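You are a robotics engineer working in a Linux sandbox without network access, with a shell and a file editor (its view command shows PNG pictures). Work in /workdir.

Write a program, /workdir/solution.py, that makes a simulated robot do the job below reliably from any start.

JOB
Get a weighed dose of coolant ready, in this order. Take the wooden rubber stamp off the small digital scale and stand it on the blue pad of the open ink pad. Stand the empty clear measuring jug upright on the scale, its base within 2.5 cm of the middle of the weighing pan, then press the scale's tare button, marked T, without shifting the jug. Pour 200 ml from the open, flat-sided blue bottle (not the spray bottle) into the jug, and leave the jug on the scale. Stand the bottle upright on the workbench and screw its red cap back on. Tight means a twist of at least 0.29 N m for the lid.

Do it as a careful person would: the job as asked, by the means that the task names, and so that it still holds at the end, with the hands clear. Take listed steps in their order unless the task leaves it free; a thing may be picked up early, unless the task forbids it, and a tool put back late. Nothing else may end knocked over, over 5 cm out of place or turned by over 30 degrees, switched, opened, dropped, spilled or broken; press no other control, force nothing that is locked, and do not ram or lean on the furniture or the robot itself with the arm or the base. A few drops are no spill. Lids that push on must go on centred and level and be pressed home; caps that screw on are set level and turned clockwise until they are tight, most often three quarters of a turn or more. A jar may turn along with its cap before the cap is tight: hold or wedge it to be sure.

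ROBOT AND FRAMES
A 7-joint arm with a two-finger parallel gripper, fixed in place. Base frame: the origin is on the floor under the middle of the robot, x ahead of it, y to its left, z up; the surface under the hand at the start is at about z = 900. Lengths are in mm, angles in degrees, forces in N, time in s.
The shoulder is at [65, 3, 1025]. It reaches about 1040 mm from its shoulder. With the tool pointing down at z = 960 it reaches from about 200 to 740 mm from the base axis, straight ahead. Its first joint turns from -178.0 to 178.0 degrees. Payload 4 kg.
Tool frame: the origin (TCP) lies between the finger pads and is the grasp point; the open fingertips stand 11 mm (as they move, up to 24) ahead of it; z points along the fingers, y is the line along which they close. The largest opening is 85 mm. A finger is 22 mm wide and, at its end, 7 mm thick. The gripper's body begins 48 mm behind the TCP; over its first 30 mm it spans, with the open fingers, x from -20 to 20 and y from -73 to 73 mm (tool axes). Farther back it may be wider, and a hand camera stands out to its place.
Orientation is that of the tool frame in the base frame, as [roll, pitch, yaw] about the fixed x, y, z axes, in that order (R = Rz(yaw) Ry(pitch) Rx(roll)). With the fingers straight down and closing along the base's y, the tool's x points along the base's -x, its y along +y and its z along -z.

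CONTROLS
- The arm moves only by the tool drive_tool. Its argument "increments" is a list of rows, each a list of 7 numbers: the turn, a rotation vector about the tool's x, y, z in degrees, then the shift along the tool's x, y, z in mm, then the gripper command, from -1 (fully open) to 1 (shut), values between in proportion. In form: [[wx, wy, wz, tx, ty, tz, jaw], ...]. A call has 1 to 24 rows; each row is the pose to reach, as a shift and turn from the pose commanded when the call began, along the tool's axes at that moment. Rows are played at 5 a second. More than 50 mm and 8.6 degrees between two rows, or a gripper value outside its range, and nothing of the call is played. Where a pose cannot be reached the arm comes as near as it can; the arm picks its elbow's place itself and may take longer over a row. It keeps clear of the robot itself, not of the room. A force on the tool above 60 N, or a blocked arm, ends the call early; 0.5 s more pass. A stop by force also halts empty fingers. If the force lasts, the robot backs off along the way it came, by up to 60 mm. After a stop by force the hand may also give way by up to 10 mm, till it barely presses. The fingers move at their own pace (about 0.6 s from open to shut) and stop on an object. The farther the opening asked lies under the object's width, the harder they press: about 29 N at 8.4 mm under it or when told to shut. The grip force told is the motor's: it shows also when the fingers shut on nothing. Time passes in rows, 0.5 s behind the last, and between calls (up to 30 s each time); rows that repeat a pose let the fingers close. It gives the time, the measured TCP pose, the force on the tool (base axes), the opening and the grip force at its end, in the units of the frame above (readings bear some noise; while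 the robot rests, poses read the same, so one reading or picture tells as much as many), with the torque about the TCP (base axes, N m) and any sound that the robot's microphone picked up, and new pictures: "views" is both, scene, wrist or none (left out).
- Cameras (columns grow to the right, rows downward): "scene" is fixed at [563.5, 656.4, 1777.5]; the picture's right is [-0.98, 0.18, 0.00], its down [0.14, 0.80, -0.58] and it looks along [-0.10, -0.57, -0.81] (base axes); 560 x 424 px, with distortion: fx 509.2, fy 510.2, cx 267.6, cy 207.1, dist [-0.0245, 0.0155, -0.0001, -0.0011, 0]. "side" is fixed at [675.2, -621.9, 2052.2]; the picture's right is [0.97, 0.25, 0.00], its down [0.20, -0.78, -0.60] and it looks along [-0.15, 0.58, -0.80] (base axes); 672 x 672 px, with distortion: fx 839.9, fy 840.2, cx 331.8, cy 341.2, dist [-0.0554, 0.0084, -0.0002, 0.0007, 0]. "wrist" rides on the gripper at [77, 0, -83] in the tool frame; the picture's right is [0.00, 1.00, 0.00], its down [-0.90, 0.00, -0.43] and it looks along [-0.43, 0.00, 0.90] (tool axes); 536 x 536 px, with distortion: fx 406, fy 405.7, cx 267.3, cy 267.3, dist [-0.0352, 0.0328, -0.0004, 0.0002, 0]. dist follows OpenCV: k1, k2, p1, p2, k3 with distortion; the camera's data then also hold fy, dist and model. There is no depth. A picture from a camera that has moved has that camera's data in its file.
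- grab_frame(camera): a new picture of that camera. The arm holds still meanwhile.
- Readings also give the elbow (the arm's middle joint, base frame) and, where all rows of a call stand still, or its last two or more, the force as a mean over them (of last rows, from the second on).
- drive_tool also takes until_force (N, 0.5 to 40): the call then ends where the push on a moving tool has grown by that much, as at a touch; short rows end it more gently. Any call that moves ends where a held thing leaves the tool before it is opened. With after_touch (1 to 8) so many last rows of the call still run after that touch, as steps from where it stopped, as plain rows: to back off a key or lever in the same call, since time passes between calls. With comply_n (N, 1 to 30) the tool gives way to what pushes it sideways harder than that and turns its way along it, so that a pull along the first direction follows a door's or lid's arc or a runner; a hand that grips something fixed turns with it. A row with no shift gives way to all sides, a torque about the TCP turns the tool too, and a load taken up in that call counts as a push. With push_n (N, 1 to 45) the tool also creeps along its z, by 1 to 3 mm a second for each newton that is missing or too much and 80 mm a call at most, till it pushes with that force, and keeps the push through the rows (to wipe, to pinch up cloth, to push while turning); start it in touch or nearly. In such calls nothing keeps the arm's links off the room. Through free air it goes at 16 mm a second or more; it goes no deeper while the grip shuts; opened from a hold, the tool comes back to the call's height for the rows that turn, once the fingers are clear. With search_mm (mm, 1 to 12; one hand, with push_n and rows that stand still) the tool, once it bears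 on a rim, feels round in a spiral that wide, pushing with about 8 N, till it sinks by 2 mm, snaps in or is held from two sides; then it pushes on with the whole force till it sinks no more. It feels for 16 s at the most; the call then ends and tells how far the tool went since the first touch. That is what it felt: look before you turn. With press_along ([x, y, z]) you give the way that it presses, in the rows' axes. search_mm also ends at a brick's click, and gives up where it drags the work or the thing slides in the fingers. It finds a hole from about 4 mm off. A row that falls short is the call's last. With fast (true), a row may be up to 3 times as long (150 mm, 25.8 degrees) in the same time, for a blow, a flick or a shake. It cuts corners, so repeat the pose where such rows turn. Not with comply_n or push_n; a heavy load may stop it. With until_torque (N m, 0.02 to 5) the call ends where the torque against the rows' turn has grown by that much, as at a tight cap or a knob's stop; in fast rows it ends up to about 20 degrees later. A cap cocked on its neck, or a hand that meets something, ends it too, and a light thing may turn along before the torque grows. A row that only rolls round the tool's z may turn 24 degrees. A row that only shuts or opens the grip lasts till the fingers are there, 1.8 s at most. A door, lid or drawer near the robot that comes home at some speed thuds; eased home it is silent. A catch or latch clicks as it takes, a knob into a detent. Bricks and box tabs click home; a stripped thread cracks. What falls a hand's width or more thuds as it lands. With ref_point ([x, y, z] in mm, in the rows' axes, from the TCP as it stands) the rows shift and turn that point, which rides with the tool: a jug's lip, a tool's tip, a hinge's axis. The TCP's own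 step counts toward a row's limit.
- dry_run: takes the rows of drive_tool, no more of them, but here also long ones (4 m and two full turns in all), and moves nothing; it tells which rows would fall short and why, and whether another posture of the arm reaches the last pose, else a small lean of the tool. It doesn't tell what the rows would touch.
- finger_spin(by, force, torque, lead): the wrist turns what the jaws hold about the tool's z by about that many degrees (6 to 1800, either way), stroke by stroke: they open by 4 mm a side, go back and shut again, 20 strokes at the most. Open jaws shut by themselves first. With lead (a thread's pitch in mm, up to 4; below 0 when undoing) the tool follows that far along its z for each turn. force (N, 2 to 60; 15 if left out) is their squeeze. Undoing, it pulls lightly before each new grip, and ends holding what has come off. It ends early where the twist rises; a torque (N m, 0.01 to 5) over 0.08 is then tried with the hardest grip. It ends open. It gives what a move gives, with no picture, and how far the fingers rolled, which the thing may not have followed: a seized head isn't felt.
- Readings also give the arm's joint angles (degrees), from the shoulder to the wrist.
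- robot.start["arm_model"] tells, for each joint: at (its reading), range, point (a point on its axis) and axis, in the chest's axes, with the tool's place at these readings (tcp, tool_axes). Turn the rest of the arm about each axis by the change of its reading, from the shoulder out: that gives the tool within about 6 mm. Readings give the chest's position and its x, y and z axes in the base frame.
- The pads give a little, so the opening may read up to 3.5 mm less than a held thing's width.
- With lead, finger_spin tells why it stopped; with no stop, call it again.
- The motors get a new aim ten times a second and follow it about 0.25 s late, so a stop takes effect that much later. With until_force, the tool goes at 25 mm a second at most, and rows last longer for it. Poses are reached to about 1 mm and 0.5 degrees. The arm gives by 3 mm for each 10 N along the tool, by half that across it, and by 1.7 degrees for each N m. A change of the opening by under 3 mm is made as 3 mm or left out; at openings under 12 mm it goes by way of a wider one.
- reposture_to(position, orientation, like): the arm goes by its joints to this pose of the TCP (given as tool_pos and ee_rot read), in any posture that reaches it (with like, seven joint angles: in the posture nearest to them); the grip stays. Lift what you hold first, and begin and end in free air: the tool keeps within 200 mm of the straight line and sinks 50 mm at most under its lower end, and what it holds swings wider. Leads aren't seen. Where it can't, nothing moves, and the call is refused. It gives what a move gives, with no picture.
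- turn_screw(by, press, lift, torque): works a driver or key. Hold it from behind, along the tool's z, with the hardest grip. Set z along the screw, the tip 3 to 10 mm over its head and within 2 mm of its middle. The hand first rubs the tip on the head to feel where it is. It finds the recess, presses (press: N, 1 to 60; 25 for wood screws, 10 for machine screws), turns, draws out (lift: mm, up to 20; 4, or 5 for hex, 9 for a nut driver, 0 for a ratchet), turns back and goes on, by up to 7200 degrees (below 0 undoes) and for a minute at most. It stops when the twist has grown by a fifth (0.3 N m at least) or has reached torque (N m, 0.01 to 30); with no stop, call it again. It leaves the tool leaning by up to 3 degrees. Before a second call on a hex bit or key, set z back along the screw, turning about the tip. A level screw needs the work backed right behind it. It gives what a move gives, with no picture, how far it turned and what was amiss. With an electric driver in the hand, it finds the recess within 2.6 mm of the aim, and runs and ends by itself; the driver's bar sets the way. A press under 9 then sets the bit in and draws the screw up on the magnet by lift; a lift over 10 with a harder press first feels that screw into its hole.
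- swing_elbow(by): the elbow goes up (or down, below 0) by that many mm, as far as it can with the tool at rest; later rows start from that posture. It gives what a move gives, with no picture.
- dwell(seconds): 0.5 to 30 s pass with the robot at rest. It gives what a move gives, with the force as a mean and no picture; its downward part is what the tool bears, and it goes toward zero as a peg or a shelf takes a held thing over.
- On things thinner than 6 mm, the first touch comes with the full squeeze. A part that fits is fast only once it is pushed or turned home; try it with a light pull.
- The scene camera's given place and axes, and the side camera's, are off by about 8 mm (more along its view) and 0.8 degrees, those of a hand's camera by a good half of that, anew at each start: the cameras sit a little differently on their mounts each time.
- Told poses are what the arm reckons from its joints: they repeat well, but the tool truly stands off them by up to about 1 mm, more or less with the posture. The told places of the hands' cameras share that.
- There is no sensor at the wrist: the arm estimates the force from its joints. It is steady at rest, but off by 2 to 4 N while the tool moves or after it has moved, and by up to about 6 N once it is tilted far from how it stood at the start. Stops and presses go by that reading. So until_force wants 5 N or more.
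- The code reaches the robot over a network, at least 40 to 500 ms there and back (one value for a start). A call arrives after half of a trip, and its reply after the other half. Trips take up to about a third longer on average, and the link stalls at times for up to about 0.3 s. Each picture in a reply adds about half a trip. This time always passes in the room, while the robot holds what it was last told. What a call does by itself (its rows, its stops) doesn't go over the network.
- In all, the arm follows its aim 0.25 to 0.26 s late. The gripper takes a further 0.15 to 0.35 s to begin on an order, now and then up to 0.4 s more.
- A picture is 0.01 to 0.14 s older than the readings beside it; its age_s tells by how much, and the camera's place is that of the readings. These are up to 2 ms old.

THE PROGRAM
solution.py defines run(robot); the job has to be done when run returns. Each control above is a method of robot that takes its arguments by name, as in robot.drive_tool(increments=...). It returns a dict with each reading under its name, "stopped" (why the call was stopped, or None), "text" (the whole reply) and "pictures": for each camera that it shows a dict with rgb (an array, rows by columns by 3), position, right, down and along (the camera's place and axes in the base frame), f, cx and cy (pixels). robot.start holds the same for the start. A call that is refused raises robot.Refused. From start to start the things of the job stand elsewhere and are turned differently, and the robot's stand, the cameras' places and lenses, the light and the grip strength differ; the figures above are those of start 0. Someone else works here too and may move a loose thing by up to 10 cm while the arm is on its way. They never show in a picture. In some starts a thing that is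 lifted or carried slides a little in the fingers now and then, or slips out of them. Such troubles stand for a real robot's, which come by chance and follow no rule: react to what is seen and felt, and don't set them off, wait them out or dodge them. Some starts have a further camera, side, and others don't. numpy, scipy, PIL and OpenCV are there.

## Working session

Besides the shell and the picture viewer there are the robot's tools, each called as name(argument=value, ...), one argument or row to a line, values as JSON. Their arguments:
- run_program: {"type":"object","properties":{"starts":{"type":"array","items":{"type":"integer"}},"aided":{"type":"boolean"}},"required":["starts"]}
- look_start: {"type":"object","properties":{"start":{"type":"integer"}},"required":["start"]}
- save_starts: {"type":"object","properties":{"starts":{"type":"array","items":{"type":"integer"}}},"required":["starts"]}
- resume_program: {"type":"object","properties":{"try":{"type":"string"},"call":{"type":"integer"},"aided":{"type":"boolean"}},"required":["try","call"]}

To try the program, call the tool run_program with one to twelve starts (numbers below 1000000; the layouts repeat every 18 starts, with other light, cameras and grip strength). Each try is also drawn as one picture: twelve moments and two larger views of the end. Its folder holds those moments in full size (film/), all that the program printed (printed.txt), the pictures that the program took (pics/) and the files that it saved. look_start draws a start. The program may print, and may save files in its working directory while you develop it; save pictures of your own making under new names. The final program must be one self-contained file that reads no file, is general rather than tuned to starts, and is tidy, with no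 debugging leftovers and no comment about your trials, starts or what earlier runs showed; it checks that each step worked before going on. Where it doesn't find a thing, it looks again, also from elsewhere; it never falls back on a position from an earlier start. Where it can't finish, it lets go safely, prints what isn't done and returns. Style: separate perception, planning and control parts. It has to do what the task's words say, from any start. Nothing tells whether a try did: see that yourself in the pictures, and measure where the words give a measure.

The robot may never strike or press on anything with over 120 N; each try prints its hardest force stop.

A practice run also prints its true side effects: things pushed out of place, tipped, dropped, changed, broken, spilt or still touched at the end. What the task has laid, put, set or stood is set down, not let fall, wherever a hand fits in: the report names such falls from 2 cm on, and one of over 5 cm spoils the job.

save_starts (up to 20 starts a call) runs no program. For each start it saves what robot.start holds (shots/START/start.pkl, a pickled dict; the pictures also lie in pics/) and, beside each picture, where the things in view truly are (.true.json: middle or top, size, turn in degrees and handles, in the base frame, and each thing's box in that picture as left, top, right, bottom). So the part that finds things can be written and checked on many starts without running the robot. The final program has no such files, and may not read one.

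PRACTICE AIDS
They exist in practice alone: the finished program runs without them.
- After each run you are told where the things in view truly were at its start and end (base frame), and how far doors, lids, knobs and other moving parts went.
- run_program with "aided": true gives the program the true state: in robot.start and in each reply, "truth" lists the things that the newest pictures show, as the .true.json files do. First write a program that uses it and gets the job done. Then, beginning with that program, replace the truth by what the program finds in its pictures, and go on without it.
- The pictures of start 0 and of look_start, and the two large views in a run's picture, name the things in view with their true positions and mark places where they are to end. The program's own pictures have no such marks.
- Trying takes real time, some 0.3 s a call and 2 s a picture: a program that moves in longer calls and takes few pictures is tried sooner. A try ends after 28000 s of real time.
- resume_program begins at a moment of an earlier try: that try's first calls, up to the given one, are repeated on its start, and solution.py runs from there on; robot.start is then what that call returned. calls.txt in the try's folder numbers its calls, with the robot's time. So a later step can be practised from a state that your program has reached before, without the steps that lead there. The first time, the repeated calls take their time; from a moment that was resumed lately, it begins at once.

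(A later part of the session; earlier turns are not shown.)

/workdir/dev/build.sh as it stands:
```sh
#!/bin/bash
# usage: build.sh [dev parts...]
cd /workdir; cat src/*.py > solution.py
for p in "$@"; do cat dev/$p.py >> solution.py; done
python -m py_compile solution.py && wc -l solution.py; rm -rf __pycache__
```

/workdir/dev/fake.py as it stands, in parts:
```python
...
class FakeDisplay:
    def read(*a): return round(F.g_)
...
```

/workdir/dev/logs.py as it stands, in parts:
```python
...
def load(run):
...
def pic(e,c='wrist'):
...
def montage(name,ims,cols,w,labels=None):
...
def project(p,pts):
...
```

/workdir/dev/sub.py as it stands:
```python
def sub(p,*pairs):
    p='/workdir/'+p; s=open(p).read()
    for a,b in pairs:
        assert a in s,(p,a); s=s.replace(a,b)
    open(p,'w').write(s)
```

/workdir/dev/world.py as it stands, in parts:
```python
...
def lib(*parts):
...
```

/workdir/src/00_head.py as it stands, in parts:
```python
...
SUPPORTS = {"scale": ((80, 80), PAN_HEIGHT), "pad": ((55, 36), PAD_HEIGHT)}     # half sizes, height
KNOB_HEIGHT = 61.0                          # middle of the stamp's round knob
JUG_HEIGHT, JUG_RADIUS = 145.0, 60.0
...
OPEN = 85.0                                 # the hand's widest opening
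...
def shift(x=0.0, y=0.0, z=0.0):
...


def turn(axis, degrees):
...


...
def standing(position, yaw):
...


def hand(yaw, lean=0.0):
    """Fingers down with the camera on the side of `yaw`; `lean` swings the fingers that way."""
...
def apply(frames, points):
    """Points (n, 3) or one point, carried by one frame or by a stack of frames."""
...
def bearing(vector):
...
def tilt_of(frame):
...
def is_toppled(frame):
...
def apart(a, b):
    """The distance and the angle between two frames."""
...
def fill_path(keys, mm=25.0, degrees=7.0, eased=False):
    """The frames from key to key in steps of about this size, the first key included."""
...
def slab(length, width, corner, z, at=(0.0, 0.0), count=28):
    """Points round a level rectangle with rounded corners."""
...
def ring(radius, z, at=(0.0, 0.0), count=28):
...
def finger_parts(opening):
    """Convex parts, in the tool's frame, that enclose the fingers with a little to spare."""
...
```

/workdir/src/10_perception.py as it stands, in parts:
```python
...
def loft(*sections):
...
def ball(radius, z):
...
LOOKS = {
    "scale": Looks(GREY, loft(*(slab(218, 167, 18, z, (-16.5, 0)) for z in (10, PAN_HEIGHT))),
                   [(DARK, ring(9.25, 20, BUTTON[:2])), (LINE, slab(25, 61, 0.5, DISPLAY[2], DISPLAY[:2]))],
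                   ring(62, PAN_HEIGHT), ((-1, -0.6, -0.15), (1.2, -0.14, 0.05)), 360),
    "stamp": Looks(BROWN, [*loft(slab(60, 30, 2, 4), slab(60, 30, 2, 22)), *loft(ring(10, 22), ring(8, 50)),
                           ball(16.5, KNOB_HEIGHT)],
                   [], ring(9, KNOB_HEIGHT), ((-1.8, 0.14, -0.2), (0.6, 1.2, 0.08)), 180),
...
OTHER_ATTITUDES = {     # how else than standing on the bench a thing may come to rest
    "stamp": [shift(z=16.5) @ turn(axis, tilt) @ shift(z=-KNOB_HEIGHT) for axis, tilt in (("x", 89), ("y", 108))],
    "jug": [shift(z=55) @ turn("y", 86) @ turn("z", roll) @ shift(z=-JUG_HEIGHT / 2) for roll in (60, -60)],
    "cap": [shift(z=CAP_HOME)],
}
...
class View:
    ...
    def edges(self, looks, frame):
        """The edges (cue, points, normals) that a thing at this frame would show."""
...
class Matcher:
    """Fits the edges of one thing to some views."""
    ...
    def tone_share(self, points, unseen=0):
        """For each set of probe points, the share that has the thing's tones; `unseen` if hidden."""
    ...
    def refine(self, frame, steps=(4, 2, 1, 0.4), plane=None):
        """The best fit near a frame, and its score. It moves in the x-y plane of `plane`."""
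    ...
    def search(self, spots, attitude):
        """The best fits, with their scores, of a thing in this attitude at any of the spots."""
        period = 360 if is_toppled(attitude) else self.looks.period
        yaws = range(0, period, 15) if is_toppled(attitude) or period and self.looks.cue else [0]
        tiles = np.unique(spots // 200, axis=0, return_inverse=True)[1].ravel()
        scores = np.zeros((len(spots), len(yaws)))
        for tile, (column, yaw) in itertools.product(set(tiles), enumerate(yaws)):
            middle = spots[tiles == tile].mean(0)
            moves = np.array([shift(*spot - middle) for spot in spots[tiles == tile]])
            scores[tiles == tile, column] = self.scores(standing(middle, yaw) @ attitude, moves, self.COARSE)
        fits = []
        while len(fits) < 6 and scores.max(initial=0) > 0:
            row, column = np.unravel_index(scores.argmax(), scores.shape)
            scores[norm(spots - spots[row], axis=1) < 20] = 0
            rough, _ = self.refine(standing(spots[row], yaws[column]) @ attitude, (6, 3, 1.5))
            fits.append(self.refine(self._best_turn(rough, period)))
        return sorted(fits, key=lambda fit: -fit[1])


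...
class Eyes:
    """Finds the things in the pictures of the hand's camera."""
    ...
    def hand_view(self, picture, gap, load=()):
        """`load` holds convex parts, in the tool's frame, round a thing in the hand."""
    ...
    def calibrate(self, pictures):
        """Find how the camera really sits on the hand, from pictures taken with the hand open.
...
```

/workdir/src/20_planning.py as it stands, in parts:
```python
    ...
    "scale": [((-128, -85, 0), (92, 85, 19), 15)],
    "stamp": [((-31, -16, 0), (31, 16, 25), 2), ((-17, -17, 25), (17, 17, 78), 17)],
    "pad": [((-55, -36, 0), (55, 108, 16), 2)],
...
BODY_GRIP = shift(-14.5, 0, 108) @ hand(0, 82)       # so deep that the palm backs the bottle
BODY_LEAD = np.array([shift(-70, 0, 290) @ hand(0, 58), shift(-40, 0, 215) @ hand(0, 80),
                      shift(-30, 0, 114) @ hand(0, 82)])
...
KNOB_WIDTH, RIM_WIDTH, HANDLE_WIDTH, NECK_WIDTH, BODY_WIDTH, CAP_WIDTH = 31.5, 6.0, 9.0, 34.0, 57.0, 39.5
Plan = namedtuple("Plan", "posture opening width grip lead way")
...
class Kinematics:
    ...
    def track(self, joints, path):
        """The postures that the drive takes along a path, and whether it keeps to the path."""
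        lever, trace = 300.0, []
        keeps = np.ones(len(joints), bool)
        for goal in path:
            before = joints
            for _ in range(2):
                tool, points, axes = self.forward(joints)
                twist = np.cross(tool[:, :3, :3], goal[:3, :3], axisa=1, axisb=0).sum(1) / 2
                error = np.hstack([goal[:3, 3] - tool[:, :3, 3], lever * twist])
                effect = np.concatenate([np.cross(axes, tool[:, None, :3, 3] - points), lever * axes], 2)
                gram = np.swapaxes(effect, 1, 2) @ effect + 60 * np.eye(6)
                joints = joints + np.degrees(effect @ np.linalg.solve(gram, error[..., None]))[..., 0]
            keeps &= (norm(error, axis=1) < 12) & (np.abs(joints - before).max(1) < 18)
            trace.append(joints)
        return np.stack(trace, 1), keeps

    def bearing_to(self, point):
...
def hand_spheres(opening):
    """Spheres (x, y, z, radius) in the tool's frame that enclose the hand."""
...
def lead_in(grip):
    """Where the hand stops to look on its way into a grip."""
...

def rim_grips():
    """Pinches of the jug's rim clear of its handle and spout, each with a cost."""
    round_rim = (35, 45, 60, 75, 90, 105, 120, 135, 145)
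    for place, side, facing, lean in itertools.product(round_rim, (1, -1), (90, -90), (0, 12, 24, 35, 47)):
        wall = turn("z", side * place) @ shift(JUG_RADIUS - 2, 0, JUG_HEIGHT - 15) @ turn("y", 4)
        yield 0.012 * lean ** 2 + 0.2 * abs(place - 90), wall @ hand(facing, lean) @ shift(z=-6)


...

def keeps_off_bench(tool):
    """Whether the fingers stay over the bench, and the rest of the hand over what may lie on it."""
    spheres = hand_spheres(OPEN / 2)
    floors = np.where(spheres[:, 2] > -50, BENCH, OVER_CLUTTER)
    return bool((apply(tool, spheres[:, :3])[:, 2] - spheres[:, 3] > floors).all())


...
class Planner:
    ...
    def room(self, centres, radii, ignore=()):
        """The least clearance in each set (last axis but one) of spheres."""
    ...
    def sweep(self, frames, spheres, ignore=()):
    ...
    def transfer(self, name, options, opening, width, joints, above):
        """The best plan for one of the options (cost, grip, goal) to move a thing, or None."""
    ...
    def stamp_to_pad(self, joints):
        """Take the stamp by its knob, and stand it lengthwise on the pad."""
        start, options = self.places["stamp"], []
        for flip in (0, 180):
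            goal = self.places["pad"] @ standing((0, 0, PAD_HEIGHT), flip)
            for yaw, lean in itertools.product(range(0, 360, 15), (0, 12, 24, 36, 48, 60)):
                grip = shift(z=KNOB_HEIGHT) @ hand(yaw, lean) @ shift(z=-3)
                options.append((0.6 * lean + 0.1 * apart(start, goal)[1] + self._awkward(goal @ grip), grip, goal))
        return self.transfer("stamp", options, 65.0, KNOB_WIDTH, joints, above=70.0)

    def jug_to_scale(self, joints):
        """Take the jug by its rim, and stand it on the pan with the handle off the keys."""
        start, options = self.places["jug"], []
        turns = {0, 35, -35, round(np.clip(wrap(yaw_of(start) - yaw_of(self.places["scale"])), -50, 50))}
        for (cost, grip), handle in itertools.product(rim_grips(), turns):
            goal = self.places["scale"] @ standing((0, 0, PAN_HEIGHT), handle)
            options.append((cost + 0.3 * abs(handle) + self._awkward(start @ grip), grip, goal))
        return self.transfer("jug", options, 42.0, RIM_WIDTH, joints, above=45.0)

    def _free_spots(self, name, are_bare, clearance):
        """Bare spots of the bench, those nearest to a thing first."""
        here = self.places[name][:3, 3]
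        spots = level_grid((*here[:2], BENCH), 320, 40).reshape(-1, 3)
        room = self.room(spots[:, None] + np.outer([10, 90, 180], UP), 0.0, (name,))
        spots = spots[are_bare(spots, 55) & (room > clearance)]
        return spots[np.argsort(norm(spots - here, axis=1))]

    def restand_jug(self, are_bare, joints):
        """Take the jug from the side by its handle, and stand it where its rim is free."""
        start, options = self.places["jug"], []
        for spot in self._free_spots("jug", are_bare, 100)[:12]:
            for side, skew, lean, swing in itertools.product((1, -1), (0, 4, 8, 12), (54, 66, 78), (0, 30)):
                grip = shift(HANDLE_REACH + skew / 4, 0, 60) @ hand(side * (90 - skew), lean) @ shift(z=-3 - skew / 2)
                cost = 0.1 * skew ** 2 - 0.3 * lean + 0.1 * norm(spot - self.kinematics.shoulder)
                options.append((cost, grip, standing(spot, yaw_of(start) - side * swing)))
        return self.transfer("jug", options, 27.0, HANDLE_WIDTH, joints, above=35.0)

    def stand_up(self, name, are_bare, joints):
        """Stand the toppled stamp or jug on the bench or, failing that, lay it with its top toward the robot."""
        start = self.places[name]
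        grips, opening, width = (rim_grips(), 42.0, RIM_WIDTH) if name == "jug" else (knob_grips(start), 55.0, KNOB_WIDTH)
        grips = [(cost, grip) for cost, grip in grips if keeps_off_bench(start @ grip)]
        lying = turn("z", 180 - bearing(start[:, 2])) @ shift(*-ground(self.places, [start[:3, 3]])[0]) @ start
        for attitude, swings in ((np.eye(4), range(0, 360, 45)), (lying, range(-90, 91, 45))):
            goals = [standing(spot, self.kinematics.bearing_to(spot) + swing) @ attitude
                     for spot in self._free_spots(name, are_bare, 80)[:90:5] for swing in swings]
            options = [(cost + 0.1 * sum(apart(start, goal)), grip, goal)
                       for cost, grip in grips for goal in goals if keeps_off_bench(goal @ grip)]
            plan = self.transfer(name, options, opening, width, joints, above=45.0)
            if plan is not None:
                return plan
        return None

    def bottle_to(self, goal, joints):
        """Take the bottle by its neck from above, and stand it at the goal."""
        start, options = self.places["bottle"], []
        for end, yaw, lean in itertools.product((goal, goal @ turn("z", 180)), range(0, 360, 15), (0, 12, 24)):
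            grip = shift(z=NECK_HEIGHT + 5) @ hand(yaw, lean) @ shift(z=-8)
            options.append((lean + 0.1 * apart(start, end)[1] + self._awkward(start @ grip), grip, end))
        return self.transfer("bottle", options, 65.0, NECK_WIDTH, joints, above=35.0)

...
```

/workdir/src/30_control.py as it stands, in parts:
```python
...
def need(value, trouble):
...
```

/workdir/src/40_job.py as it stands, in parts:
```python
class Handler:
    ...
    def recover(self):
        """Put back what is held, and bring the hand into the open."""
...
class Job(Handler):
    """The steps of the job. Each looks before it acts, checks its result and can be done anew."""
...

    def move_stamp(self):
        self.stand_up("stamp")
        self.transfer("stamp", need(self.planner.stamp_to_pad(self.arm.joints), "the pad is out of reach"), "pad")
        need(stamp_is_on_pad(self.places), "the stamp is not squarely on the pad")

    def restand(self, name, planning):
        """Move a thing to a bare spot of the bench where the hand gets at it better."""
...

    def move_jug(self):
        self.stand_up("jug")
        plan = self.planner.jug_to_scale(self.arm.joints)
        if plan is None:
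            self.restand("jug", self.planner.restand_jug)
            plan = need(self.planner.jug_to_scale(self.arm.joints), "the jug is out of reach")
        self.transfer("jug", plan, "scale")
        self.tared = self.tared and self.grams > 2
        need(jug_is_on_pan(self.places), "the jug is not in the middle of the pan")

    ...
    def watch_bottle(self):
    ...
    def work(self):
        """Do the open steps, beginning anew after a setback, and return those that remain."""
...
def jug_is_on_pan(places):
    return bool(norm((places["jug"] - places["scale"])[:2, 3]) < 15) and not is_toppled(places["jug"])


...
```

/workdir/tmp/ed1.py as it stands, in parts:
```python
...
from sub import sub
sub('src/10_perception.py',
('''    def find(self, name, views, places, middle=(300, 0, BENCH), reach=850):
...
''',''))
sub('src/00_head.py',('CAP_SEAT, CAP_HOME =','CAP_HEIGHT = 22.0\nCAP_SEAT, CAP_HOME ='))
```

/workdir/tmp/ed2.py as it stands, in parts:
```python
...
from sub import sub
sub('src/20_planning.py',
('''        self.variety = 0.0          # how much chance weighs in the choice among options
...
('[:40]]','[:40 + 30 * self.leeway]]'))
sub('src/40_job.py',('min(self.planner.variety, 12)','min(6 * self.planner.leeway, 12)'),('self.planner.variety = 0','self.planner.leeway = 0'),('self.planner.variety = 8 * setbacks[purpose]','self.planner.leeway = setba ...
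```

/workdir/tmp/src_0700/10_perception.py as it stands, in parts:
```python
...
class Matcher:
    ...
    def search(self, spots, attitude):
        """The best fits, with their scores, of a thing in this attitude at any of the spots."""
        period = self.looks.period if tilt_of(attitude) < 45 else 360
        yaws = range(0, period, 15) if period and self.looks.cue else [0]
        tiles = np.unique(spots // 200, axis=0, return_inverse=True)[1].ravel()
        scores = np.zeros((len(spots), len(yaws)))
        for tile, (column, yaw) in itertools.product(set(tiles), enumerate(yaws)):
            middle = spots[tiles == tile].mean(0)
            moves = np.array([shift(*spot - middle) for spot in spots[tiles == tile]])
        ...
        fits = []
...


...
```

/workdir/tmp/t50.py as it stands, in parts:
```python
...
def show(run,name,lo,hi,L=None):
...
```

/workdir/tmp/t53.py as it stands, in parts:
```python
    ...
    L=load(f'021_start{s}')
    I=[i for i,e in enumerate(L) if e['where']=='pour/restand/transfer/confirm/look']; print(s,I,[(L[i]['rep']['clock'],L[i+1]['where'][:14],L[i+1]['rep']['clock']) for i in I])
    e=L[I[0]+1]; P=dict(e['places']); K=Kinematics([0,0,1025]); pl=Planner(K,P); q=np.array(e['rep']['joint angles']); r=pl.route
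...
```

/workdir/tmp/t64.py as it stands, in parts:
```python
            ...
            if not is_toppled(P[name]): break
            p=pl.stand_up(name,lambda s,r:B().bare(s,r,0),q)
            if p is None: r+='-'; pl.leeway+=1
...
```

```bash
cd /workdir && python - <<'E'
import sys; sys.path.insert(0,'dev')
from sub import sub
s=open('src/20_planning.py').read(); o=open('tmp/src_0700/20_planning.py').read()
a=s.index('def rim_grips'); b=s.index('def keeps_off_bench'); s=s[:a]+s[b:]
a=s.index('    def jug_to_scale'); b=s.index('    def _free_spots')
s=s[:a]+o[o.index('    def jug_to_scale'):o.index('    def restand_jug')]+s[b:]
a=s.index('    def stand_up'); b=s.index('    def bottle_to')
s=s[:a]+'''    def restand_stamp(self, are_bare, joints):
        """Stand the toppled stamp up or, failing that, lay it down with its knob toward the robot."""
        start = self.places["stamp"]
        knob = standing(apply(start, (0, 0, KNOB_HEIGHT)), bearing(-start[:, 2]))
        tools = [(skew, knob @ hand(skew, lean) @ turn("z", flip) @ shift(z=-10))
                 for skew, lean, flip in itertools.product(range(-40, 41, 20), range(-45, 46, 15), (0, 180))]
        grips = [(skew, inv(start) @ tool) for skew, tool in tools if keeps_off_bench(tool)]
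        spots = self._free_spots("stamp", are_bare, 80)[:90:5]
        lying = shift(z=KNOB_RADIUS) @ inv(knob) @ start
        for attitude, swings in ((np.eye(4), range(-180, 180, 45)), (lying, range(-90, 91, 45))):
            goals = [(swing, standing(spot, self.kinematics.bearing_to(spot) + swing) @ attitude)
                     for spot in spots for swing in swings]
            options = [(0.3 * (abs(skew) + abs(swing)) + 0.1 * sum(apart(start, goal)), grip, goal)
                       for skew, grip in grips for swing, goal in goals if keeps_off_bench(goal @ grip)]
            plan = self.transfer("stamp", options, 55.0, KNOB_WIDTH, joints, above=45.0)
            if plan is not None:
                return plan
        return None

'''+s[b:]
open('src/20_planning.py','w').write(s)
sub('src/00_head.py',('''KNOB_HEIGHT = 61.0                          # middle of the stamp's round knob''','''KNOB_HEIGHT, KNOB_RADIUS = 61.0, 16.5       # the stamp's round knob'''))
sub('src/10_perception.py',
('ball(16.5, KNOB_HEIGHT)','ball(KNOB_RADIUS, KNOB_HEIGHT)'),
('''[shift(z=16.5) @ turn(axis, tilt) @ shift(z=-KNOB_HEIGHT) for axis, tilt in (("x", 89), ("y", 108))],
    "jug": [shift(z=55) @ turn("y", 86) @ turn("z", roll) @ shift(z=-JUG_HEIGHT / 2) for roll in (60, -60)],
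''','''[shift(z=KNOB_RADIUS) @ fall @ shift(z=-KNOB_HEIGHT) for fall in (turn("x", 89), turn("y", 108))],
'''),
('if is_toppled(attitude) or period and self.looks.cue','if period and self.looks.cue'))
s=open('src/40_job.py').read()
a=s.index('    def stand_up'); b=s.index('    def move_jug'); s=s[:a]+s[b:]
a=s.index('    def restand'); b=s.index('    def move_jug'); r=s[a:b]; s=s[:a]+s[b:]
a=s.index('    def move_stamp'); s=s[:a]+r+s[a:]
open('src/40_job.py','w').write(s)
sub('src/40_job.py',
('''        self.stand_up("jug")
''',''),
('''        self.stand_up("stamp")
''','''        for _ in range(2):
            if is_toppled(self.places["stamp"]):
                self.restand("stamp", self.planner.restand_stamp)
        need(not is_toppled(self.places["stamp"]), "the stamp lies on its side")
'''),
(''' < 15) and not is_toppled(places["jug"])''',''' < 15)'''))
E
sed -i 's/pl.stand_up(name,/pl.restand_stamp(/' tmp/t64.py
(timeout 550 python tmp/t64.py stamp > tmp/o0.txt 2>&1 & timeout 570 python dev/fake.py > tmp/o1.txt 2>&1; wait); grep -o "r[0-9]*/[-0-9]*:[-LU]*[-L](\|Counter.*" tmp/o0.txt; cat tmp/o1.txt
```

```text
r855/162:------(
r642/21:------(
r738/20:------(
r529/-0:------(
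r398/2:------(
Counter({'U': 67, '-': 5})
The scale shows 203 g.
== 0 time 333 worst (23, 'hand', 0, 211) ['restand bottle', (1, 95)] {'bottle': 110, 'cap': 296} 0 cpu 2
The scale shows 203 g.
== 1 time 340 worst (23, 'hand', 0, 217) ['restand bottle', (1, 95)] {'bottle': 110, 'cap': 301} 0 cpu 2
The scale shows 203 g.
== 2 time 308 worst (23, 'hand', 0, 186) [(1, 95)] {'bottle': 110, 'cap': 300} 0 cpu 4
The scale shows 203 g.
== 3 time 349 worst (23, 'hand', 29, 163) ['restand bottle', (-1, 95)] {'bottle': 296, 'cap': 302} 0 cpu 7
The scale shows 203 g.
== 4 time 338 worst (23, 'hand', 0, 208) ['restand bottle', (1, 89)] {'bottle': 249, 'cap': 304} 0 cpu 2
The scale shows 203 g.
== 5 time 344 worst (23, 'hand', 0, 218) ['restand bottle', (1, 86)] {'bottle': 208, 'cap': 300} 0 cpu 5
The scale shows 203 g.
== 6 time 344 worst (23, 'hand', 0, 212) ['restand bottle', (1, 89)] {'bottle': 228, 'cap': 302} 0 cpu 2
The scale shows 203 g.
== 7 time 343 worst (17, 'arm', 27, 32) ['restand bottle', (1, 95)] {'bottle': 119, 'cap': 299} 0 cpu 5
The scale shows 203 g.
== 8 time 342 worst (23, 'hand', 0, 207) ['restand bottle', (1, 89)] {'bottle': 230, 'cap': 518} 0 cpu 5
The scale shows 203 g.
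== 9 time 323 worst (23, 'arm', 0, 0) ['restand bottle', (1, 95)] {'bottle': 110, 'cap': 297} 0 cpu 3
The scale shows 203 g.
== 10 time 341 worst (19, 'arm', 0, 236) ['restand bottle', (1, 95)] {'bottle': 110, 'cap': 302} 0 cpu 9
The scale shows 203 g.
== 11 time 342 worst (23, 'hand', 0, 211) ['restand bottle', (1, 89)] {'bottle': 212, 'cap': 301} 0 cpu 3
The scale shows 203 g.
== 12 time 362 worst (21, 'arm', 29, 179) ['restand bottle', (1, 95)] {'bottle': 301, 'cap': 298} 0 cpu 6
The scale shows 203 g.
== 13 time 342 worst (23, 'hand', 0, 219) ['restand bottle', (1, 95)] {'bottle': 116, 'cap': 299} 0 cpu 5
The scale shows 203 g.
== 14 time 343 worst (22, 'hand', 1, 213) ['restand bottle', (1, 89)] {'bottle': 187, 'cap': 303} 0 cpu 6
The scale shows 203 g.
== 15 time 335 worst (23, 'hand', 0, 207) ['restand bottle', (1, 89)] {'bottle': 256, 'cap': 275} 0 cpu 6
The scale shows 203 g.
== 16 time 328 worst (23, 'hand', 0, 208) ['restand bottle', (1, 95)] {'bottle': 110, 'cap': 294} 0 cpu 2
The scale shows 203 g.
== 17 time 352 worst (23, 'hand', 0, 218) ['restand bottle', (1, 89)] {'bottle': 223, 'cap': 298} 0 cpu 5
```

```bash
cd /workdir && cat > dev/x3.py <<'E'


# ---------------------------------------------------------------- dev: go on from a logged moment
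def dev_run(robot):
    import glob,re
    J=Job(robot)
    for f in sorted(glob.glob('/workdir/runs/02[12]*/trace.txt')):
        I=[int(m[1]) for m in re.finditer(r'(?m)^(\d+) \S+ ([\d.]+) \S+ p\[(.*?)\]',open(f).read()) if abs(float(m[2])-robot.start['clock'])<1 and norm(np.array(eval(m[3]))-robot.start['tool_pos'])<8]
        if I: break
    L=_pk.load(open(f.replace('trace.txt','log.pkl'),'rb'))
    print(f,I,robot.start.get('stopped'),robot.start['finger_gap'])
    J.eyes.calibrate([{**e['pics']['wrist'],'rgb':cv2.imdecode(e['pics']['wrist']['rgb'],1)} for e in L if e['where'].startswith('survey') and 'wrist' in e['pics']][:9])
    J.places.update(L[I[0]]['places']); J.first_places=next(e['places'] for e in L if e['where'].startswith('move_stamp')); J.surveyed=True
    J.cameras=['wrist','scene']; REC.T.update(L[I[0]]['T'])
    steps=J.open_steps
    if '022' in f:
        J.doubtful.add('stamp'); J.open_steps=lambda:[s for s in steps() if 'stamp' in s[1]]
        return print(J.work())
    J.tared=True; J.arm.jaw=1.0; J.open_steps=lambda:[s for s in steps() if 'pour' in s[1]]
    J.held='bottle',Plan(None,OPEN,BODY_WIDTH,BODY_GRIP,BODY_LEAD,[]); b=J.places['bottle']
    J.way_back=[partial(J.arm.move,b@k) for k in BODY_LEAD]+[J.release,partial(J.lower,b@BODY_GRIP)]
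    g=max(i for i in range(I[0]+1) if L[i]['where'].endswith('take/move/drive'))
    J.way_back+=[partial(J.arm.repose,np.array(e['rep']['joint angles'])) for e in L[g:I[0]] if e['name']!='grab_frame']
    try: J.watch_bottle()
    except Setback as s: print('seen:',s)
    J.recover(); print(J.work())
E
dev/build.sh rec watch quick x3
```

```text
2034 solution.py
```

resume_program(
  try="022_start36",
  call=37,
  aided=true,
)

```text
start 36: the program ran to its end; ended at 327 s after 106 calls; force stops 0; side effects: stamp tipped; picture: runs/023_start36/film.png
truly, at the start (base frame, mm): rubber stamp middle [464.0, -70.0, 957.0], turned 0.0 degrees; ink top [736.0, 27.0, 914.0], turned 1.0 degrees; measuring jug middle [752.0, 316.0, 972.0], turned 0.0 degrees; bench scale pan top [464.0, -70.0, 918.0], turned -90.0 degrees; bench scale tare button middle [360.0, -125.0, 919.0], slid to -0.0 (shut 0.0, open 2.0); coolant bottle middle [432.0, 174.0, 1011.0], turned 97.0 degrees; workbench top top [646.0, -20.0, 900.0], turned -90.0 degrees; bench scale middle [446.0, -70.0, 909.0], turned -90.0 degrees; lid middle [380.0, 270.0, 911.0], turned 0.0 degrees
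truly, at the end (base frame, mm): rubber stamp middle [883.0, -123.0, 922.0], turned 110.0 degrees; ink top [736.0, 27.0, 914.0], turned 1.0 degrees; measuring jug middle [752.0, 316.0, 972.0], turned 0.0 degrees; bench scale pan top [464.0, -70.0, 918.0], turned -90.0 degrees; bench scale tare button middle [360.0, -125.0, 919.0], slid to -0.0 (shut 0.0, open 2.0); coolant bottle middle [432.0, 174.0, 1011.0], turned 97.0 degrees; workbench top top [646.0, -20.0, 900.0], turned -90.0 degrees; degreaser bottle middle [876.0, -220.0, 1012.0], turned -160.0 degrees; ink pad middle [736.0, 63.0, 908.0], turned 1.0 degrees; degreaser bottle trigger middle [905.0, -210.0, 1080.0], turned to -0.0 degrees (shut 0.0, open 20.0); sponge middle [746.0, -220.0, 916.0]; sanding block middle [626.0, -380.0, 915.0], turned 80.0 degrees; middle workbench drawer middle [517.0, -20.0, 777.0], slid to 0.0 (shut 0.0, open 445.0); bench scale middle [446.0, -70.0, 909.0], turned -90.0 degrees
truly, parts that move: bench scale tare button slides from 0 (shut) to 2 (open) mm: -0 at the start, -0 to -0 on the way, -0 at the end; folder bending handle turns from 0 (shut) to 100 (open) degrees: -0 at the start, -0 to -0 on the way, -0 at the end; folder clamp turns from 0 (shut) to 80 (open) degrees: 80 at the start, 80 to 80 on the way, 80 at the end; press lever turns from 0 (shut) to 80 (open) degrees: -0 at the start, -0 to -0 on the way, -0 at the end; degreaser bottle trigger turns from 0 (shut) to 20 (open) degrees: -0 at the start, -0 to -0 on the way, -0 at the end; middle workbench drawer slides from 0 (shut) to 445 (open) mm: 0 at the start, 0 to 0 on the way, 0 at the end
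/workdir/runs/022_start36/trace.txt [37] None 85.2
    109 locate stamp moved 68 error [-34.7  26.6  16.4] tilt 89
Setback: not where it was: the stamp.
    127 locate stamp moved 1 error [-34.4  26.3  16.4] tilt 89
Setback: not where it was: the stamp.
    199 locate stamp moved 4 error [-2.7  0.5  0. ] tilt 0
Setback: the arm was stopped (stopped in row 6: the held thing left the tool; the commanded pose is now the measured one).
    225 locate stamp moved 69 error [-40.1   4.2  54.4] tilt 108
Setback: not where it was: the stamp.
    243 locate stamp moved 19 error [-39.8   3.3  54.4] tilt 108
Setback: not where it was: the stamp.
    267 locate stamp moved 1 error [-40.3   4.   54.4] tilt 108
Setback: the stamp is not in the fingers as it should be.
While backing off: the stamp is not in the fingers as it should be.
    296 locate stamp moved 87 error [-9.6 38.4 54.4] tilt 108
Setback: not where it was: the stamp.
    315 locate stamp moved 22 error [-17.   34.6  54.4] tilt 108
Setback: not where it was: the stamp.
[(<bound method Job.move_stamp of <<run_path>.Job object at 0x7fba291bdbe0>>, 'stand the stamp on the ink pad')]
calls 107 pictures 27 clock 327.0 real 306 cpu 12
```

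```bash
cd /workdir && python - <<'E' 2>&1 | cut -c1-160 | grep -v "follow/repose"
import sys; sys.path.insert(0,'tmp')
from t50 import *
L=load('023_start36')
show(0,'rubber stamp',0,88,L)
I=[i for i,e in enumerate(L) if 'wrist' in e['pics'] and 'come_up' in e['where']][:10]
montage('m',[pic(L[i])['rgb'] for i in I],5,300,I)
E
```

```text
0  106.6 [ 612.    7. 1267.] lean 22 F [-0.  0. -0.] gap 85.2 0 
2   pic wrist c [688.0, -81.0, 916.0] tilt 89 yaw 50.0 in tool [-60.  89. 353.]
3 r/take/come_up/grip/hold_still 113.2 [ 612.    7. 1267.] lean 22 F [-0.  0. -0.] gap 55.3 0 
5   pic wrist c [688.0, -81.0, 916.0] tilt 89 yaw 50.0 in tool [-15.  -1. 112.]
6 sfer/take/come_up/advance/move 119.3 [679. -76. 964.] lean 30 F [-1. -0. -1.] gap 55.3 0 
7   pic wrist c [688.0, -81.0, 916.0] tilt 89 yaw 50.0 in tool [-16.  -2.  46.]
8 dev_run/recover/go_back/move 121.5 [ 653.  -53. 1021.] lean 30 F [-1. -1. -2.] gap 55.3 0 
10 n/locate/visit/grip/hold_still 127.4 [ 611.  -65. 1252.] lean 22 F [ 0.  1. -1.] gap 85.2 0 
11   pic wrist c [688.0, -81.0, 916.0] tilt 89 yaw 50.0 in tool [-54.   8. 341.]
12 r/take/come_up/grip/hold_still 131.0 [ 611.  -65. 1252.] lean 22 F [ 0.  1. -1.] gap 55.3 0 
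14   pic wrist c [688.0, -81.0, 916.0] tilt 89 yaw 50.0 in tool [ 15.   2. 112.]
15 sfer/take/come_up/advance/move 140.0 [683. -76. 964.] lean 30 F [-1.  0. -0.] gap 55.3 0 
16   pic wrist c [688.0, -81.0, 916.0] tilt 89 yaw 50.0 in tool [18. -1. 46.]
17 amp/restand/transfer/take/feel 143.7 [700. -91. 925.] lean 30 F [-1.  0. -1.] gap 55.3 0 
18 /transfer/take/grip/hold_still 145.5 [700. -91. 927.] lean 30 F [-2. -1.  2.] gap 31.3 28 
19 amp/restand/transfer/take/move 147.0 [699. -91. 964.] lean 30 F [-1.  0. -2.] gap 31.3 28 
20 /restand/transfer/advance/move 150.7 [655. -90. 969.] lean 30 F [-2. -3. -0.] gap 31.3 28 
21 mp/restand/transfer/lower/move 151.8 [654. -90. 970.] lean 30 F [-3. -2. -0.] gap 31.3 28 
22 mp/restand/transfer/lower/feel 156.9 [654. -89. 927.] lean 30 F [-1. -2.  0.] gap 31.3 28  row 21: the force on the tool changed b
23 ansfer/release/grip/hold_still 158.5 [654. -89. 927.] lean 30 F [-1. -2. -1.] gap 55.6 0 
24 restand/transfer/withdraw/move 160.1 [660. -50. 995.] lean 30 F [-2. -3. -2.] gap 55.6 0 
25   pic wrist c [657.0, -75.0, 916.0] tilt 89 yaw -10.0 in tool [17.  1. 81.]
29   pic wrist c [657.0, -75.0, 916.0] tilt 89 yaw -10.0 in tool [ 14.   1. 135.]
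30 sfer/take/come_up/advance/move 169.1 [ 645. -133.  956.] lean 45 F [1. 1. 1.] gap 55.6 0 
31   pic wrist c [657.0, -75.0, 916.0] tilt 89 yaw -10.0 in tool [14.  2. 70.]
32 amp/restand/transfer/take/feel 172.7 [ 651. -103.  923.] lean 45 F [ 1.  1. -0.] gap 55.6 0 
33 /transfer/take/grip/hold_still 174.4 [ 652. -103.  926.] lean 45 F [1. 1. 4.] gap 30.4 28 
34 amp/restand/transfer/take/move 175.8 [ 652. -102.  960.] lean 45 F [1. 2. 0.] gap 30.4 28 
35 /restand/transfer/advance/move 181.0 [ 664. -108. 1024.] lean 44 F [-2. -3. -2.] gap 30.4 28 
36 /restand/transfer/advance/move 182.3 [ 663. -108. 1012.] lean 44 F [-4. -3. -1.] gap 30.4 28 
37 mp/restand/transfer/lower/move 183.3 [ 664. -107. 1013.] lean 44 F [-4. -2. -1.] gap 30.4 28 
38 mp/restand/transfer/lower/feel 188.3 [ 665. -109.  969.] lean 44 F [-3. -3.  1.] gap 30.4 28  row 21: the force on the tool changed b
39 ansfer/release/grip/hold_still 190.1 [ 665. -109.  969.] lean 44 F [-3. -3. -1.] gap 54.7 0 
40 restand/transfer/withdraw/move 191.8 [ 674.  -54. 1027.] lean 44 F [-3. -3. -0.] gap 54.7 0 
41   pic wrist c [663.0, -118.0, 939.0] tilt 0 yaw -11.0 in tool [ 14.   1. 108.]
43 n/locate/visit/grip/hold_still 199.2 [ 598. -102. 1267.] lean 22 F [-0. -0. -0.] gap 84.8 0 
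44   pic wrist c [663.0, -118.0, 939.0] tilt 0 yaw -11.0 in tool [-61.   3. 329.]
45 r/take/come_up/grip/hold_still 202.0 [ 598. -102. 1267.] lean 22 F [-0. -0. -1.] gap 64.8 0 
47   pic wrist c [663.0, -118.0, 939.0] tilt 0 yaw -11.0 in tool [ -2.  -1. 135.]
48 sfer/take/come_up/advance/move 206.4 [ 652. -113. 1008.] lean 12 F [-2. -1. -1.] gap 64.8 0 
49   pic wrist c [663.0, -118.0, 939.0] tilt 0 yaw -11.0 in tool [-2. -1. 70.]
50 /move_stamp/transfer/take/feel 209.6 [ 661. -117.  964.] lean 12 F [ 0. -1. -1.] gap 64.8 0 
51 /transfer/take/grip/hold_still 211.7 [ 661. -117.  965.] lean 12 F [ 0. -1. -1.] gap 31.3 28 
52 /move_stamp/transfer/take/move 213.4 [ 660. -117. 1019.] lean 12 F [-1. -1. -2.] gap 31.3 28 
53 ve_stamp/transfer/advance/move 215.6 [ 720.   -3. 1042.] lean 12 F [-0. -0. -1.] gap 0.0 22  row 6: the held thing left the tool; th
54 dev_run/recover/wait 216.9 [ 720.   -3. 1042.] lean 12 F [-0. -0. -1.] gap 0.0 21 
55 ecover/go_back/grip/hold_still 218.8 [ 720.   -3. 1042.] lean 12 F [-0. -0. -1.] gap 64.8 0 
56 n/recover/go_back/rise_to/move 220.3 [ 719.   -3. 1101.] lean 12 F [-0. -2. -2.] gap 64.8 0 
58 n/locate/visit/grip/hold_still 224.9 [ 579.   -2. 1258.] lean 35 F [-0.  1. -2.] gap 84.8 0 
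59   pic wrist c [793.0, -64.0, 922.0] tilt 108 yaw 174.0 in tool [-19.  60. 398.]
60 r/take/come_up/grip/hold_still 227.9 [ 579.   -2. 1258.] lean 35 F [-0.  1. -2.] gap 54.7 0 
62   pic wrist c [793.0, -64.0, 922.0] tilt 108 yaw 174.0 in tool [ -6. -12. 107.]
63 sfer/take/come_up/advance/move 234.1 [780. -87. 955.] lean 45 F [ 0.  1. -2.] gap 54.7 0 
64   pic wrist c [813.0, -63.0, 922.0] tilt 108 yaw 174.0 in tool [ 6. -1. 53.]
65 dev_run/recover/go_back/move 236.2 [ 739. -114. 1002.] lean 45 F [ 2.  1. -0.] gap 54.7 0 
67 n/locate/visit/grip/hold_still 242.7 [ 642.  -51. 1239.] lean 35 F [-1.  0. -2.] gap 84.8 0 
68   pic wrist c [813.0, -63.0, 922.0] tilt 108 yaw 174.0 in tool [-43.  -1. 357.]
69 r/take/come_up/grip/hold_still 245.7 [ 642.  -51. 1239.] lean 35 F [-1.  0. -2.] gap 54.7 0 
71   pic wrist c [813.0, -63.0, 922.0] tilt 108 yaw 174.0 in tool [ 13.   1. 106.]
73 n/locate/visit/grip/hold_still 266.9 [ 662.  -50. 1239.] lean 35 F [-1.  0. -2.] gap 84.8 0 
74   pic wrist c [813.0, -63.0, 922.0] tilt 108 yaw 174.0 in tool [-57.  -1. 347.]
75 r/take/come_up/grip/hold_still 269.9 [ 662.  -50. 1239.] lean 35 F [-1. -0. -2.] gap 54.7 0 
77   pic wrist c [813.0, -63.0, 922.0] tilt 108 yaw 174.0 in tool [ -5. -12. 107.]
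78 sfer/take/come_up/advance/move 276.2 [800. -86. 956.] lean 45 F [ 2.  1. -2.] gap 54.7 0 
79   pic wrist c [833.0, -60.0, 922.0] tilt 108 yaw 171.0 in tool [ 6. -3. 54.]
80 amp/restand/transfer/take/feel 279.5 [826. -68. 923.] lean 45 F [ 1.  2. -0.] gap 55.3 0 
81 /transfer/take/grip/hold_still 281.5 [825. -68. 926.] lean 45 F [-0.  3.  3.] gap 17.2 28 
82 dev_run/recover/wait 282.9 [825. -68. 926.] lean 45 F [-0.  3.  3.] gap 17.2 28 
83 dev_run/recover/wait 284.2 [825. -68. 926.] lean 45 F [-0.  3.  3.] gap 17.2 28 
84 o_back/release/grip/hold_still 286.4 [825. -68. 926.] lean 45 F [ 1.  2. -1.] gap 54.7 0 
85 dev_run/recover/go_back/move 287.8 [800. -87. 953.] lean 45 F [-0.  2. -1.] gap 54.7 0 
86 dev_run/recover/go_back/move 289.2 [ 760. -113. 1001.] lean 45 F [ 1.  2. -2.] gap 54.7 0 
```

View /workdir/tmp/m.png

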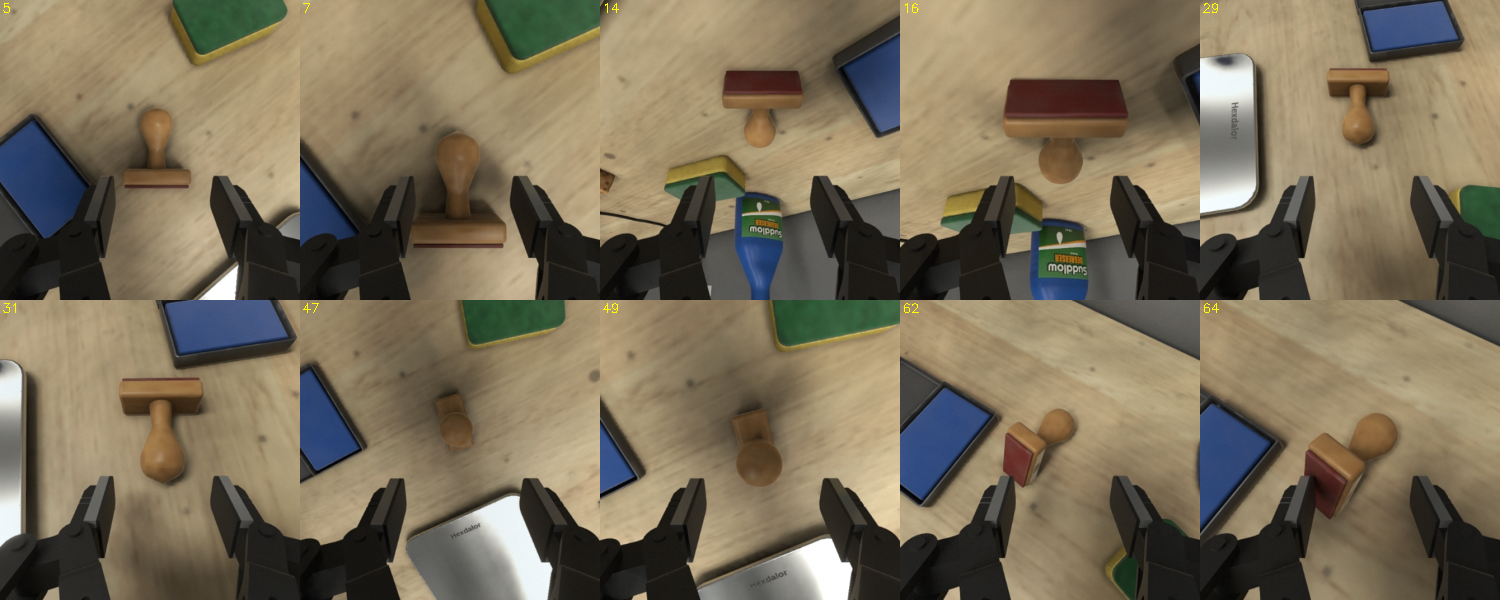

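```bash
cd /workdir && python - <<'E'
import sys; sys.path.insert(0,'dev')
from sub import sub
sub('src/20_planning.py',
('''        grips = [(skew, inv(start) @ tool) for skew, tool in tools if keeps_off_bench(tool)]
''','''        grips = [(skew, inv(start) @ tool) for skew, tool in tools if keeps_off_bench(tool)
                 and self.sweep(fill_path([*lead_in(tool), tool], 10), hand_spheres(65)).min() > 3]
'''),
('options, 55.0, KNOB_WIDTH','options, 65.0, KNOB_WIDTH'),
('range(-40, 41, 20), range(-45, 46, 15)','range(-30, 31, 15), range(-48, 49, 12)'))
E
cat > tmp/t66.py <<'E'
import sys,os,time; sys.path.insert(0,'dev')
from logs import *
ns=lib(); globals().update({k:v for k,v in ns.items() if k not in('start','truth')})
L=load('022_start36'); E=Eyes(); E.calibrate([pic(e) for e in L if e['where'].startswith('survey') and 'wrist' in e['pics']][:9])
L=load('023_start36'); ims=[];I=[]
for i,e in enumerate(L):
    if 'wrist' in e['pics'] and e['where'].endswith('confirm/look'):
        view=E.hand_view(pic(e),e['rep']['finger_gap']); P=e['places']; M=Matcher(LOOKS['stamp'],[view]); f,s=M.refine(P['stamp'])
        c=np.array(e['T']['rubber stamp']['centre'])
        print(i,round(tilt_of(f)),round(s,2),'tones',round(M.tone_share(apply(f,M.looks.probes)[None],1)[0],2),'moved',np.round(apart(f,P['stamp'])),'err',apply(f,(0,0,39))-c)
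        if i in(7,16,41,49,71):
            im=pic(e)['rgb'].copy()
            for _,p,_ in view.edges(LOOKS['stamp'],f):
                for x,y in view.project(p): cv2.circle(im,(int(x),int(y)),1,(0,255,0),-1)
            ims.append(im); I.append(np.uint8(np.clip(128+view.tones[...,1]*200,0,255)))
montage('m',ims+I,5,300)
E
(timeout 550 python tmp/t64.py stamp > tmp/o0.txt 2>&1 & python tmp/t66.py; wait); grep -o "r[0-9]*/[-0-9]*:[-LU]*[-L](\|Counter.*" tmp/o0.txt
```

```text
5 89 0.43 tones 1.0 moved [1. 0.] err [-4.6  2.4  0.1]
7 89 0.37 tones 1.0 moved [3. 2.] err [-3.2  2.3  0.1]
14 89 0.5 tones 1.0 moved [3. 0.] err [-1.2  1.5  0.1]
16 89 0.48 tones 1.0 moved [0. 0.] err [-0.8  1.5  0.1]
25 89 0.47 tones 0.97 moved [1. 0.] err [-0.5  1.6  0.1]
29 89 0.5 tones 1.0 moved [0. 1.] err [-1.1  1.3  0.1]
31 89 0.41 tones 1.0 moved [1. 0.] err [-0.5  1.7  0.1]
41 0 0.35 tones 1.0 moved [3. 0.] err [-1.3  0.7  0. ]
47 0 0.59 tones 1.0 moved [1. 1.] err [-1.7  0.1  0. ]
49 0 0.55 tones 1.0 moved [0. 1.] err [-1.7  0.5  0. ]
62 108 0.44 tones 1.0 moved [1. 1.] err [-2.2  0.3  1.3]
64 108 0.24 tones 1.0 moved [16.  5.] err [-7.9  1.   1.3]
71 108 0.61 tones 0.1 moved [2. 1.] err [-0.7  2.2  1.3]
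77 108 0.44 tones 1.0 moved [1. 0.] err [-2.4  0.4  1.3]
79 108 0.24 tones 1.0 moved [17. 10.] err [-9.6  0.3  1.3]
93 108 0.42 tones 1.0 moved [5. 5.] err [-0.7  1.   1.3]
95 108 0.27 tones 1.0 moved [19.  7.] err [-3.8  4.6  1.3]
103 108 0.46 tones 1.0 moved [5. 5.] err [-1.4  2.   1.3]
105 108 0.3 tones 1.0 moved [16.  6.] err [0.1 3.1 1.3]
r595/106:------(
r713/146:------(
r695/14:------(
r686/-66:------(
r636/-43:------(
r715/-86:------(
r767/-32:------(
r855/162:------(
r882/106:------(
r904/124:------(
r529/108:------(
r642/21:------(
r738/20:------(
r672/93:------(
r529/-0:------(
r398/2:------(
r633/-15:------(
r571/-53:------(
r699/80:------(
r711/-88:------(
Counter({'U': 52, '-': 20})
```

View /workdir/tmp/m.png

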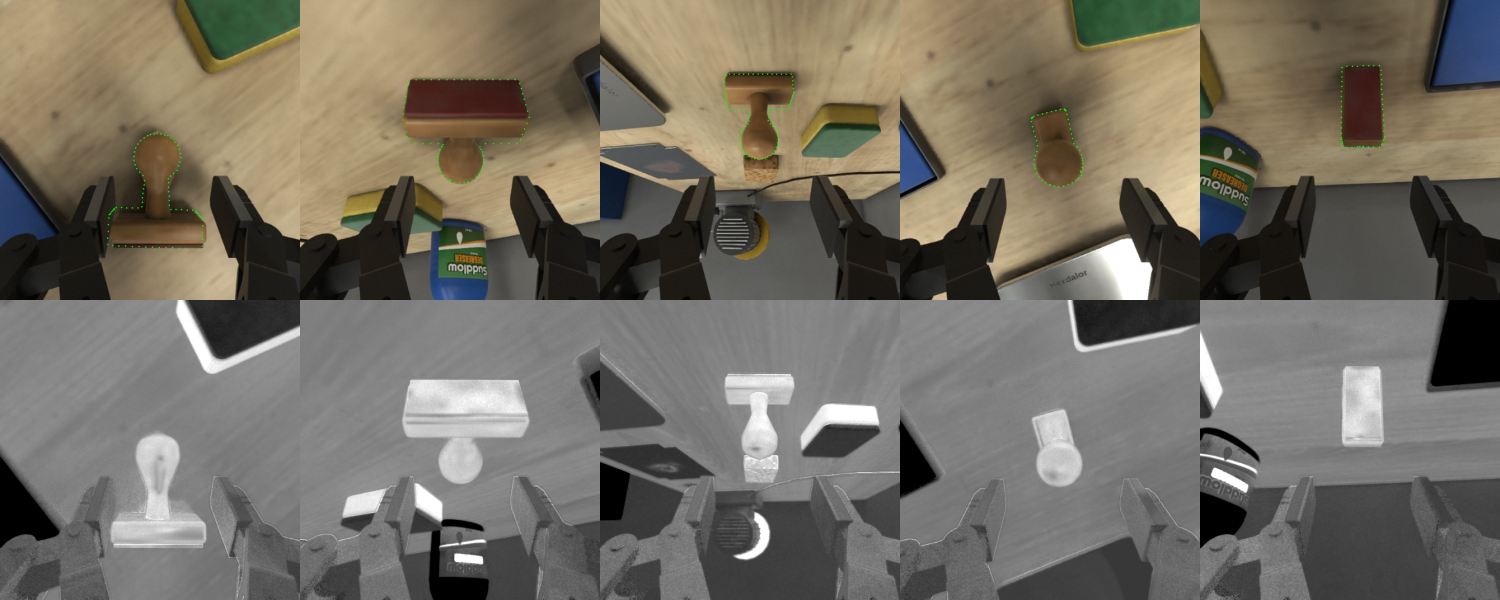

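```bash
cd /workdir && cat > tmp/t67.py <<'E'
import sys,os,time; sys.path.insert(0,'dev')
from logs import *
ns=lib(); globals().update({k:v for k,v in ns.items() if k not in('start','truth')})
D=[]
for cal,run in (('022_start36','023_start36'),('022_start37',)*2,('022_start43',)*2,('022_start20',)*2):
    L=load(cal); E=Eyes(); E.calibrate([pic(e) for e in L if e['where'].startswith('survey') and 'wrist' in e['pics']][:9])
    for i,e in enumerate(load(run)):
        if 'wrist' in e['pics'] and e['where'].endswith('confirm/look') and 'move_stamp' in e['where'] and i not in(64,79,95,105,93,103,77):
            view=E.hand_view(pic(e),e['rep']['finger_gap']); M=Matcher(LOOKS['stamp'],[view]); D.append((M,M.refine(e['places']['stamp'])[0]))
def looks(p): return LOOKS['stamp']._replace(body=[*loft(slab(p[0],p[1],2,p[2]),slab(p[0],p[1],2,p[3])),*loft(ring(p[4],p[3]),ring(p[5],p[6])),np.vstack([ring(p[5],p[6]),ball(p[7],p[8])])])
def sc(p):
    lk=looks(p); out=[]
    for M,f in D: M.looks=lk; out.append(M.refine(f,(1,.4))[1])
    return np.array(out)
p=np.array([61,31,1,18.5,8,7,32,16.5,61.]); best=sc(p).mean(); print(best)
for st in(1,1,.5):
    for k in range(9):
        for d in(st,-st):
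            while True:
                q=p.copy(); q[k]+=d*(2 if k==6 else 1); s=sc(q).mean()
                if s<=best+.0005: break
                p,best=q,s
    print(p,best,flush=True)
print(sc(p).round(2).tolist())
E
python tmp/t67.py
```

```text
0.4707389233417354
[60.  27.   3.  18.5  8.   6.  38.  15.5 62. ] 0.5637013472337458
[60.  28.   4.  18.5  9.   6.  38.  15.5 62. ] 0.5730409779334096
[60.  28.   4.  18.   9.   6.5 37.  15.5 62. ] 0.5756823483486829
[0.63, 0.5, 0.61, 0.52, 0.58, 0.66, 0.62, 0.58, 0.62, 0.62, 0.55, 0.57, 0.77, 0.75, 0.0, 0.81, 0.74, 0.69, 0.0, 0.8, 0.73, 0.7, 0.0, 0.79]
```

```bash
cd /workdir && python - <<'E'
import sys; sys.path.insert(0,'dev')
from sub import sub
sub('src/00_head.py',('KNOB_RADIUS = 61.0, 16.5 ','KNOB_RADIUS = 62.0, 15.7 '))
sub('src/10_perception.py',
('''[*loft(slab(60, 30, 2, 4), slab(60, 30, 2, 22)), *loft(ring(10, 22), ring(8, 50)),
                           ball(KNOB_RADIUS, KNOB_HEIGHT)],''','''[*loft(slab(60, 28.5, 2, 3.5), slab(60, 28.5, 2, 18)),
                           *loft(ring(9, 18), ring(6.5, 37), ball(KNOB_RADIUS, KNOB_HEIGHT))],'''))
sub('src/20_planning.py',
('''[((-31, -16, 0), (31, 16, 25), 2), ((-17, -17, 25), (17, 17, 78), 17)]''','''[((-31, -16, 0), (31, 16, 20), 2), ((-16, -16, 20), (16, 16, 78), 16)]'''),
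('''        grips = [(skew, inv(start) @ tool) for skew, tool in tools if keeps_off_bench(tool)
                 and self.sweep(fill_path([*lead_in(tool), tool], 10), hand_spheres(65)).min() > 3]
''','''        fingers = np.vstack(finger_parts(72))
        grips = [(skew, inv(start) @ tool) for skew, tool in tools if keeps_off_bench(tool)
                 and self.room(apply(fill_path([*lead_in(tool), tool], 4), fingers), 0.0).min() > 1]
'''),
('''self.transfer("stamp", options, 65.0, KNOB_WIDTH, joints, above=45.0)''','''self.transfer("stamp", options, 72.0, KNOB_WIDTH, joints, above=45.0)'''),
('''turn("z", flip) @ shift(z=-10))''','''turn("z", flip) @ shift(z=-11))'''))
E
(timeout 550 python tmp/t64.py stamp > tmp/o0.txt 2>&1 & timeout 550 python tmp/t65.py 022_start36 022_start37 | grep stamp | sed 's/np.float64//g'; wait); grep -o "r[0-9]*/[-0-9]*:[-LU]*[-L](\|Counter.*" tmp/o0.txt | xargs
```

```text
022_start36 38 stamp true tilt 89 {89: ((0.65), 1, 3), 108: ((0.41), 0, 4), 0: ((0.37), 0, 5)} 0.7
022_start36 40 stamp true tilt 89 {89: ((0.65), 1, 3), 108: ((0.39), 0, 2), 0: ((0.36), 0, 26)} 0.7
022_start36 44 stamp true tilt 89 {89: ((0.67), 1, 3), 108: ((0.45), 0, 5), 0: ((0.4), 0, 10)} 0.7
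022_start36 58 stamp true tilt 89 {89: ((0.64), 1, 3), 108: ((0.45), 0, 9), 0: ((0.43), 0, 25)} 0.7
022_start36 60 stamp true tilt 89 {89: ((0.62), 1, 3), 108: ((0.45), 0, 8), 0: ((0.45), 0, 25)} 0.7
022_start37 57 stamp true tilt 0 {0: ((0.79), 1, 1), 108: ((0.63), 1, 6), 89: ((0.47), 1, 33)} 0.6
r694/14:------( r686/-66:------( r635/-43:------( r766/-32:------( r856/162:------( r883/106:------( r905/124:------( r641/21:------( r737/20:------( r672/93:------( r528/-0:------( r473/57:------( r397/2:------( r632/-15:------( r571/-54:------( Counter({U: 57, -: 15})
```

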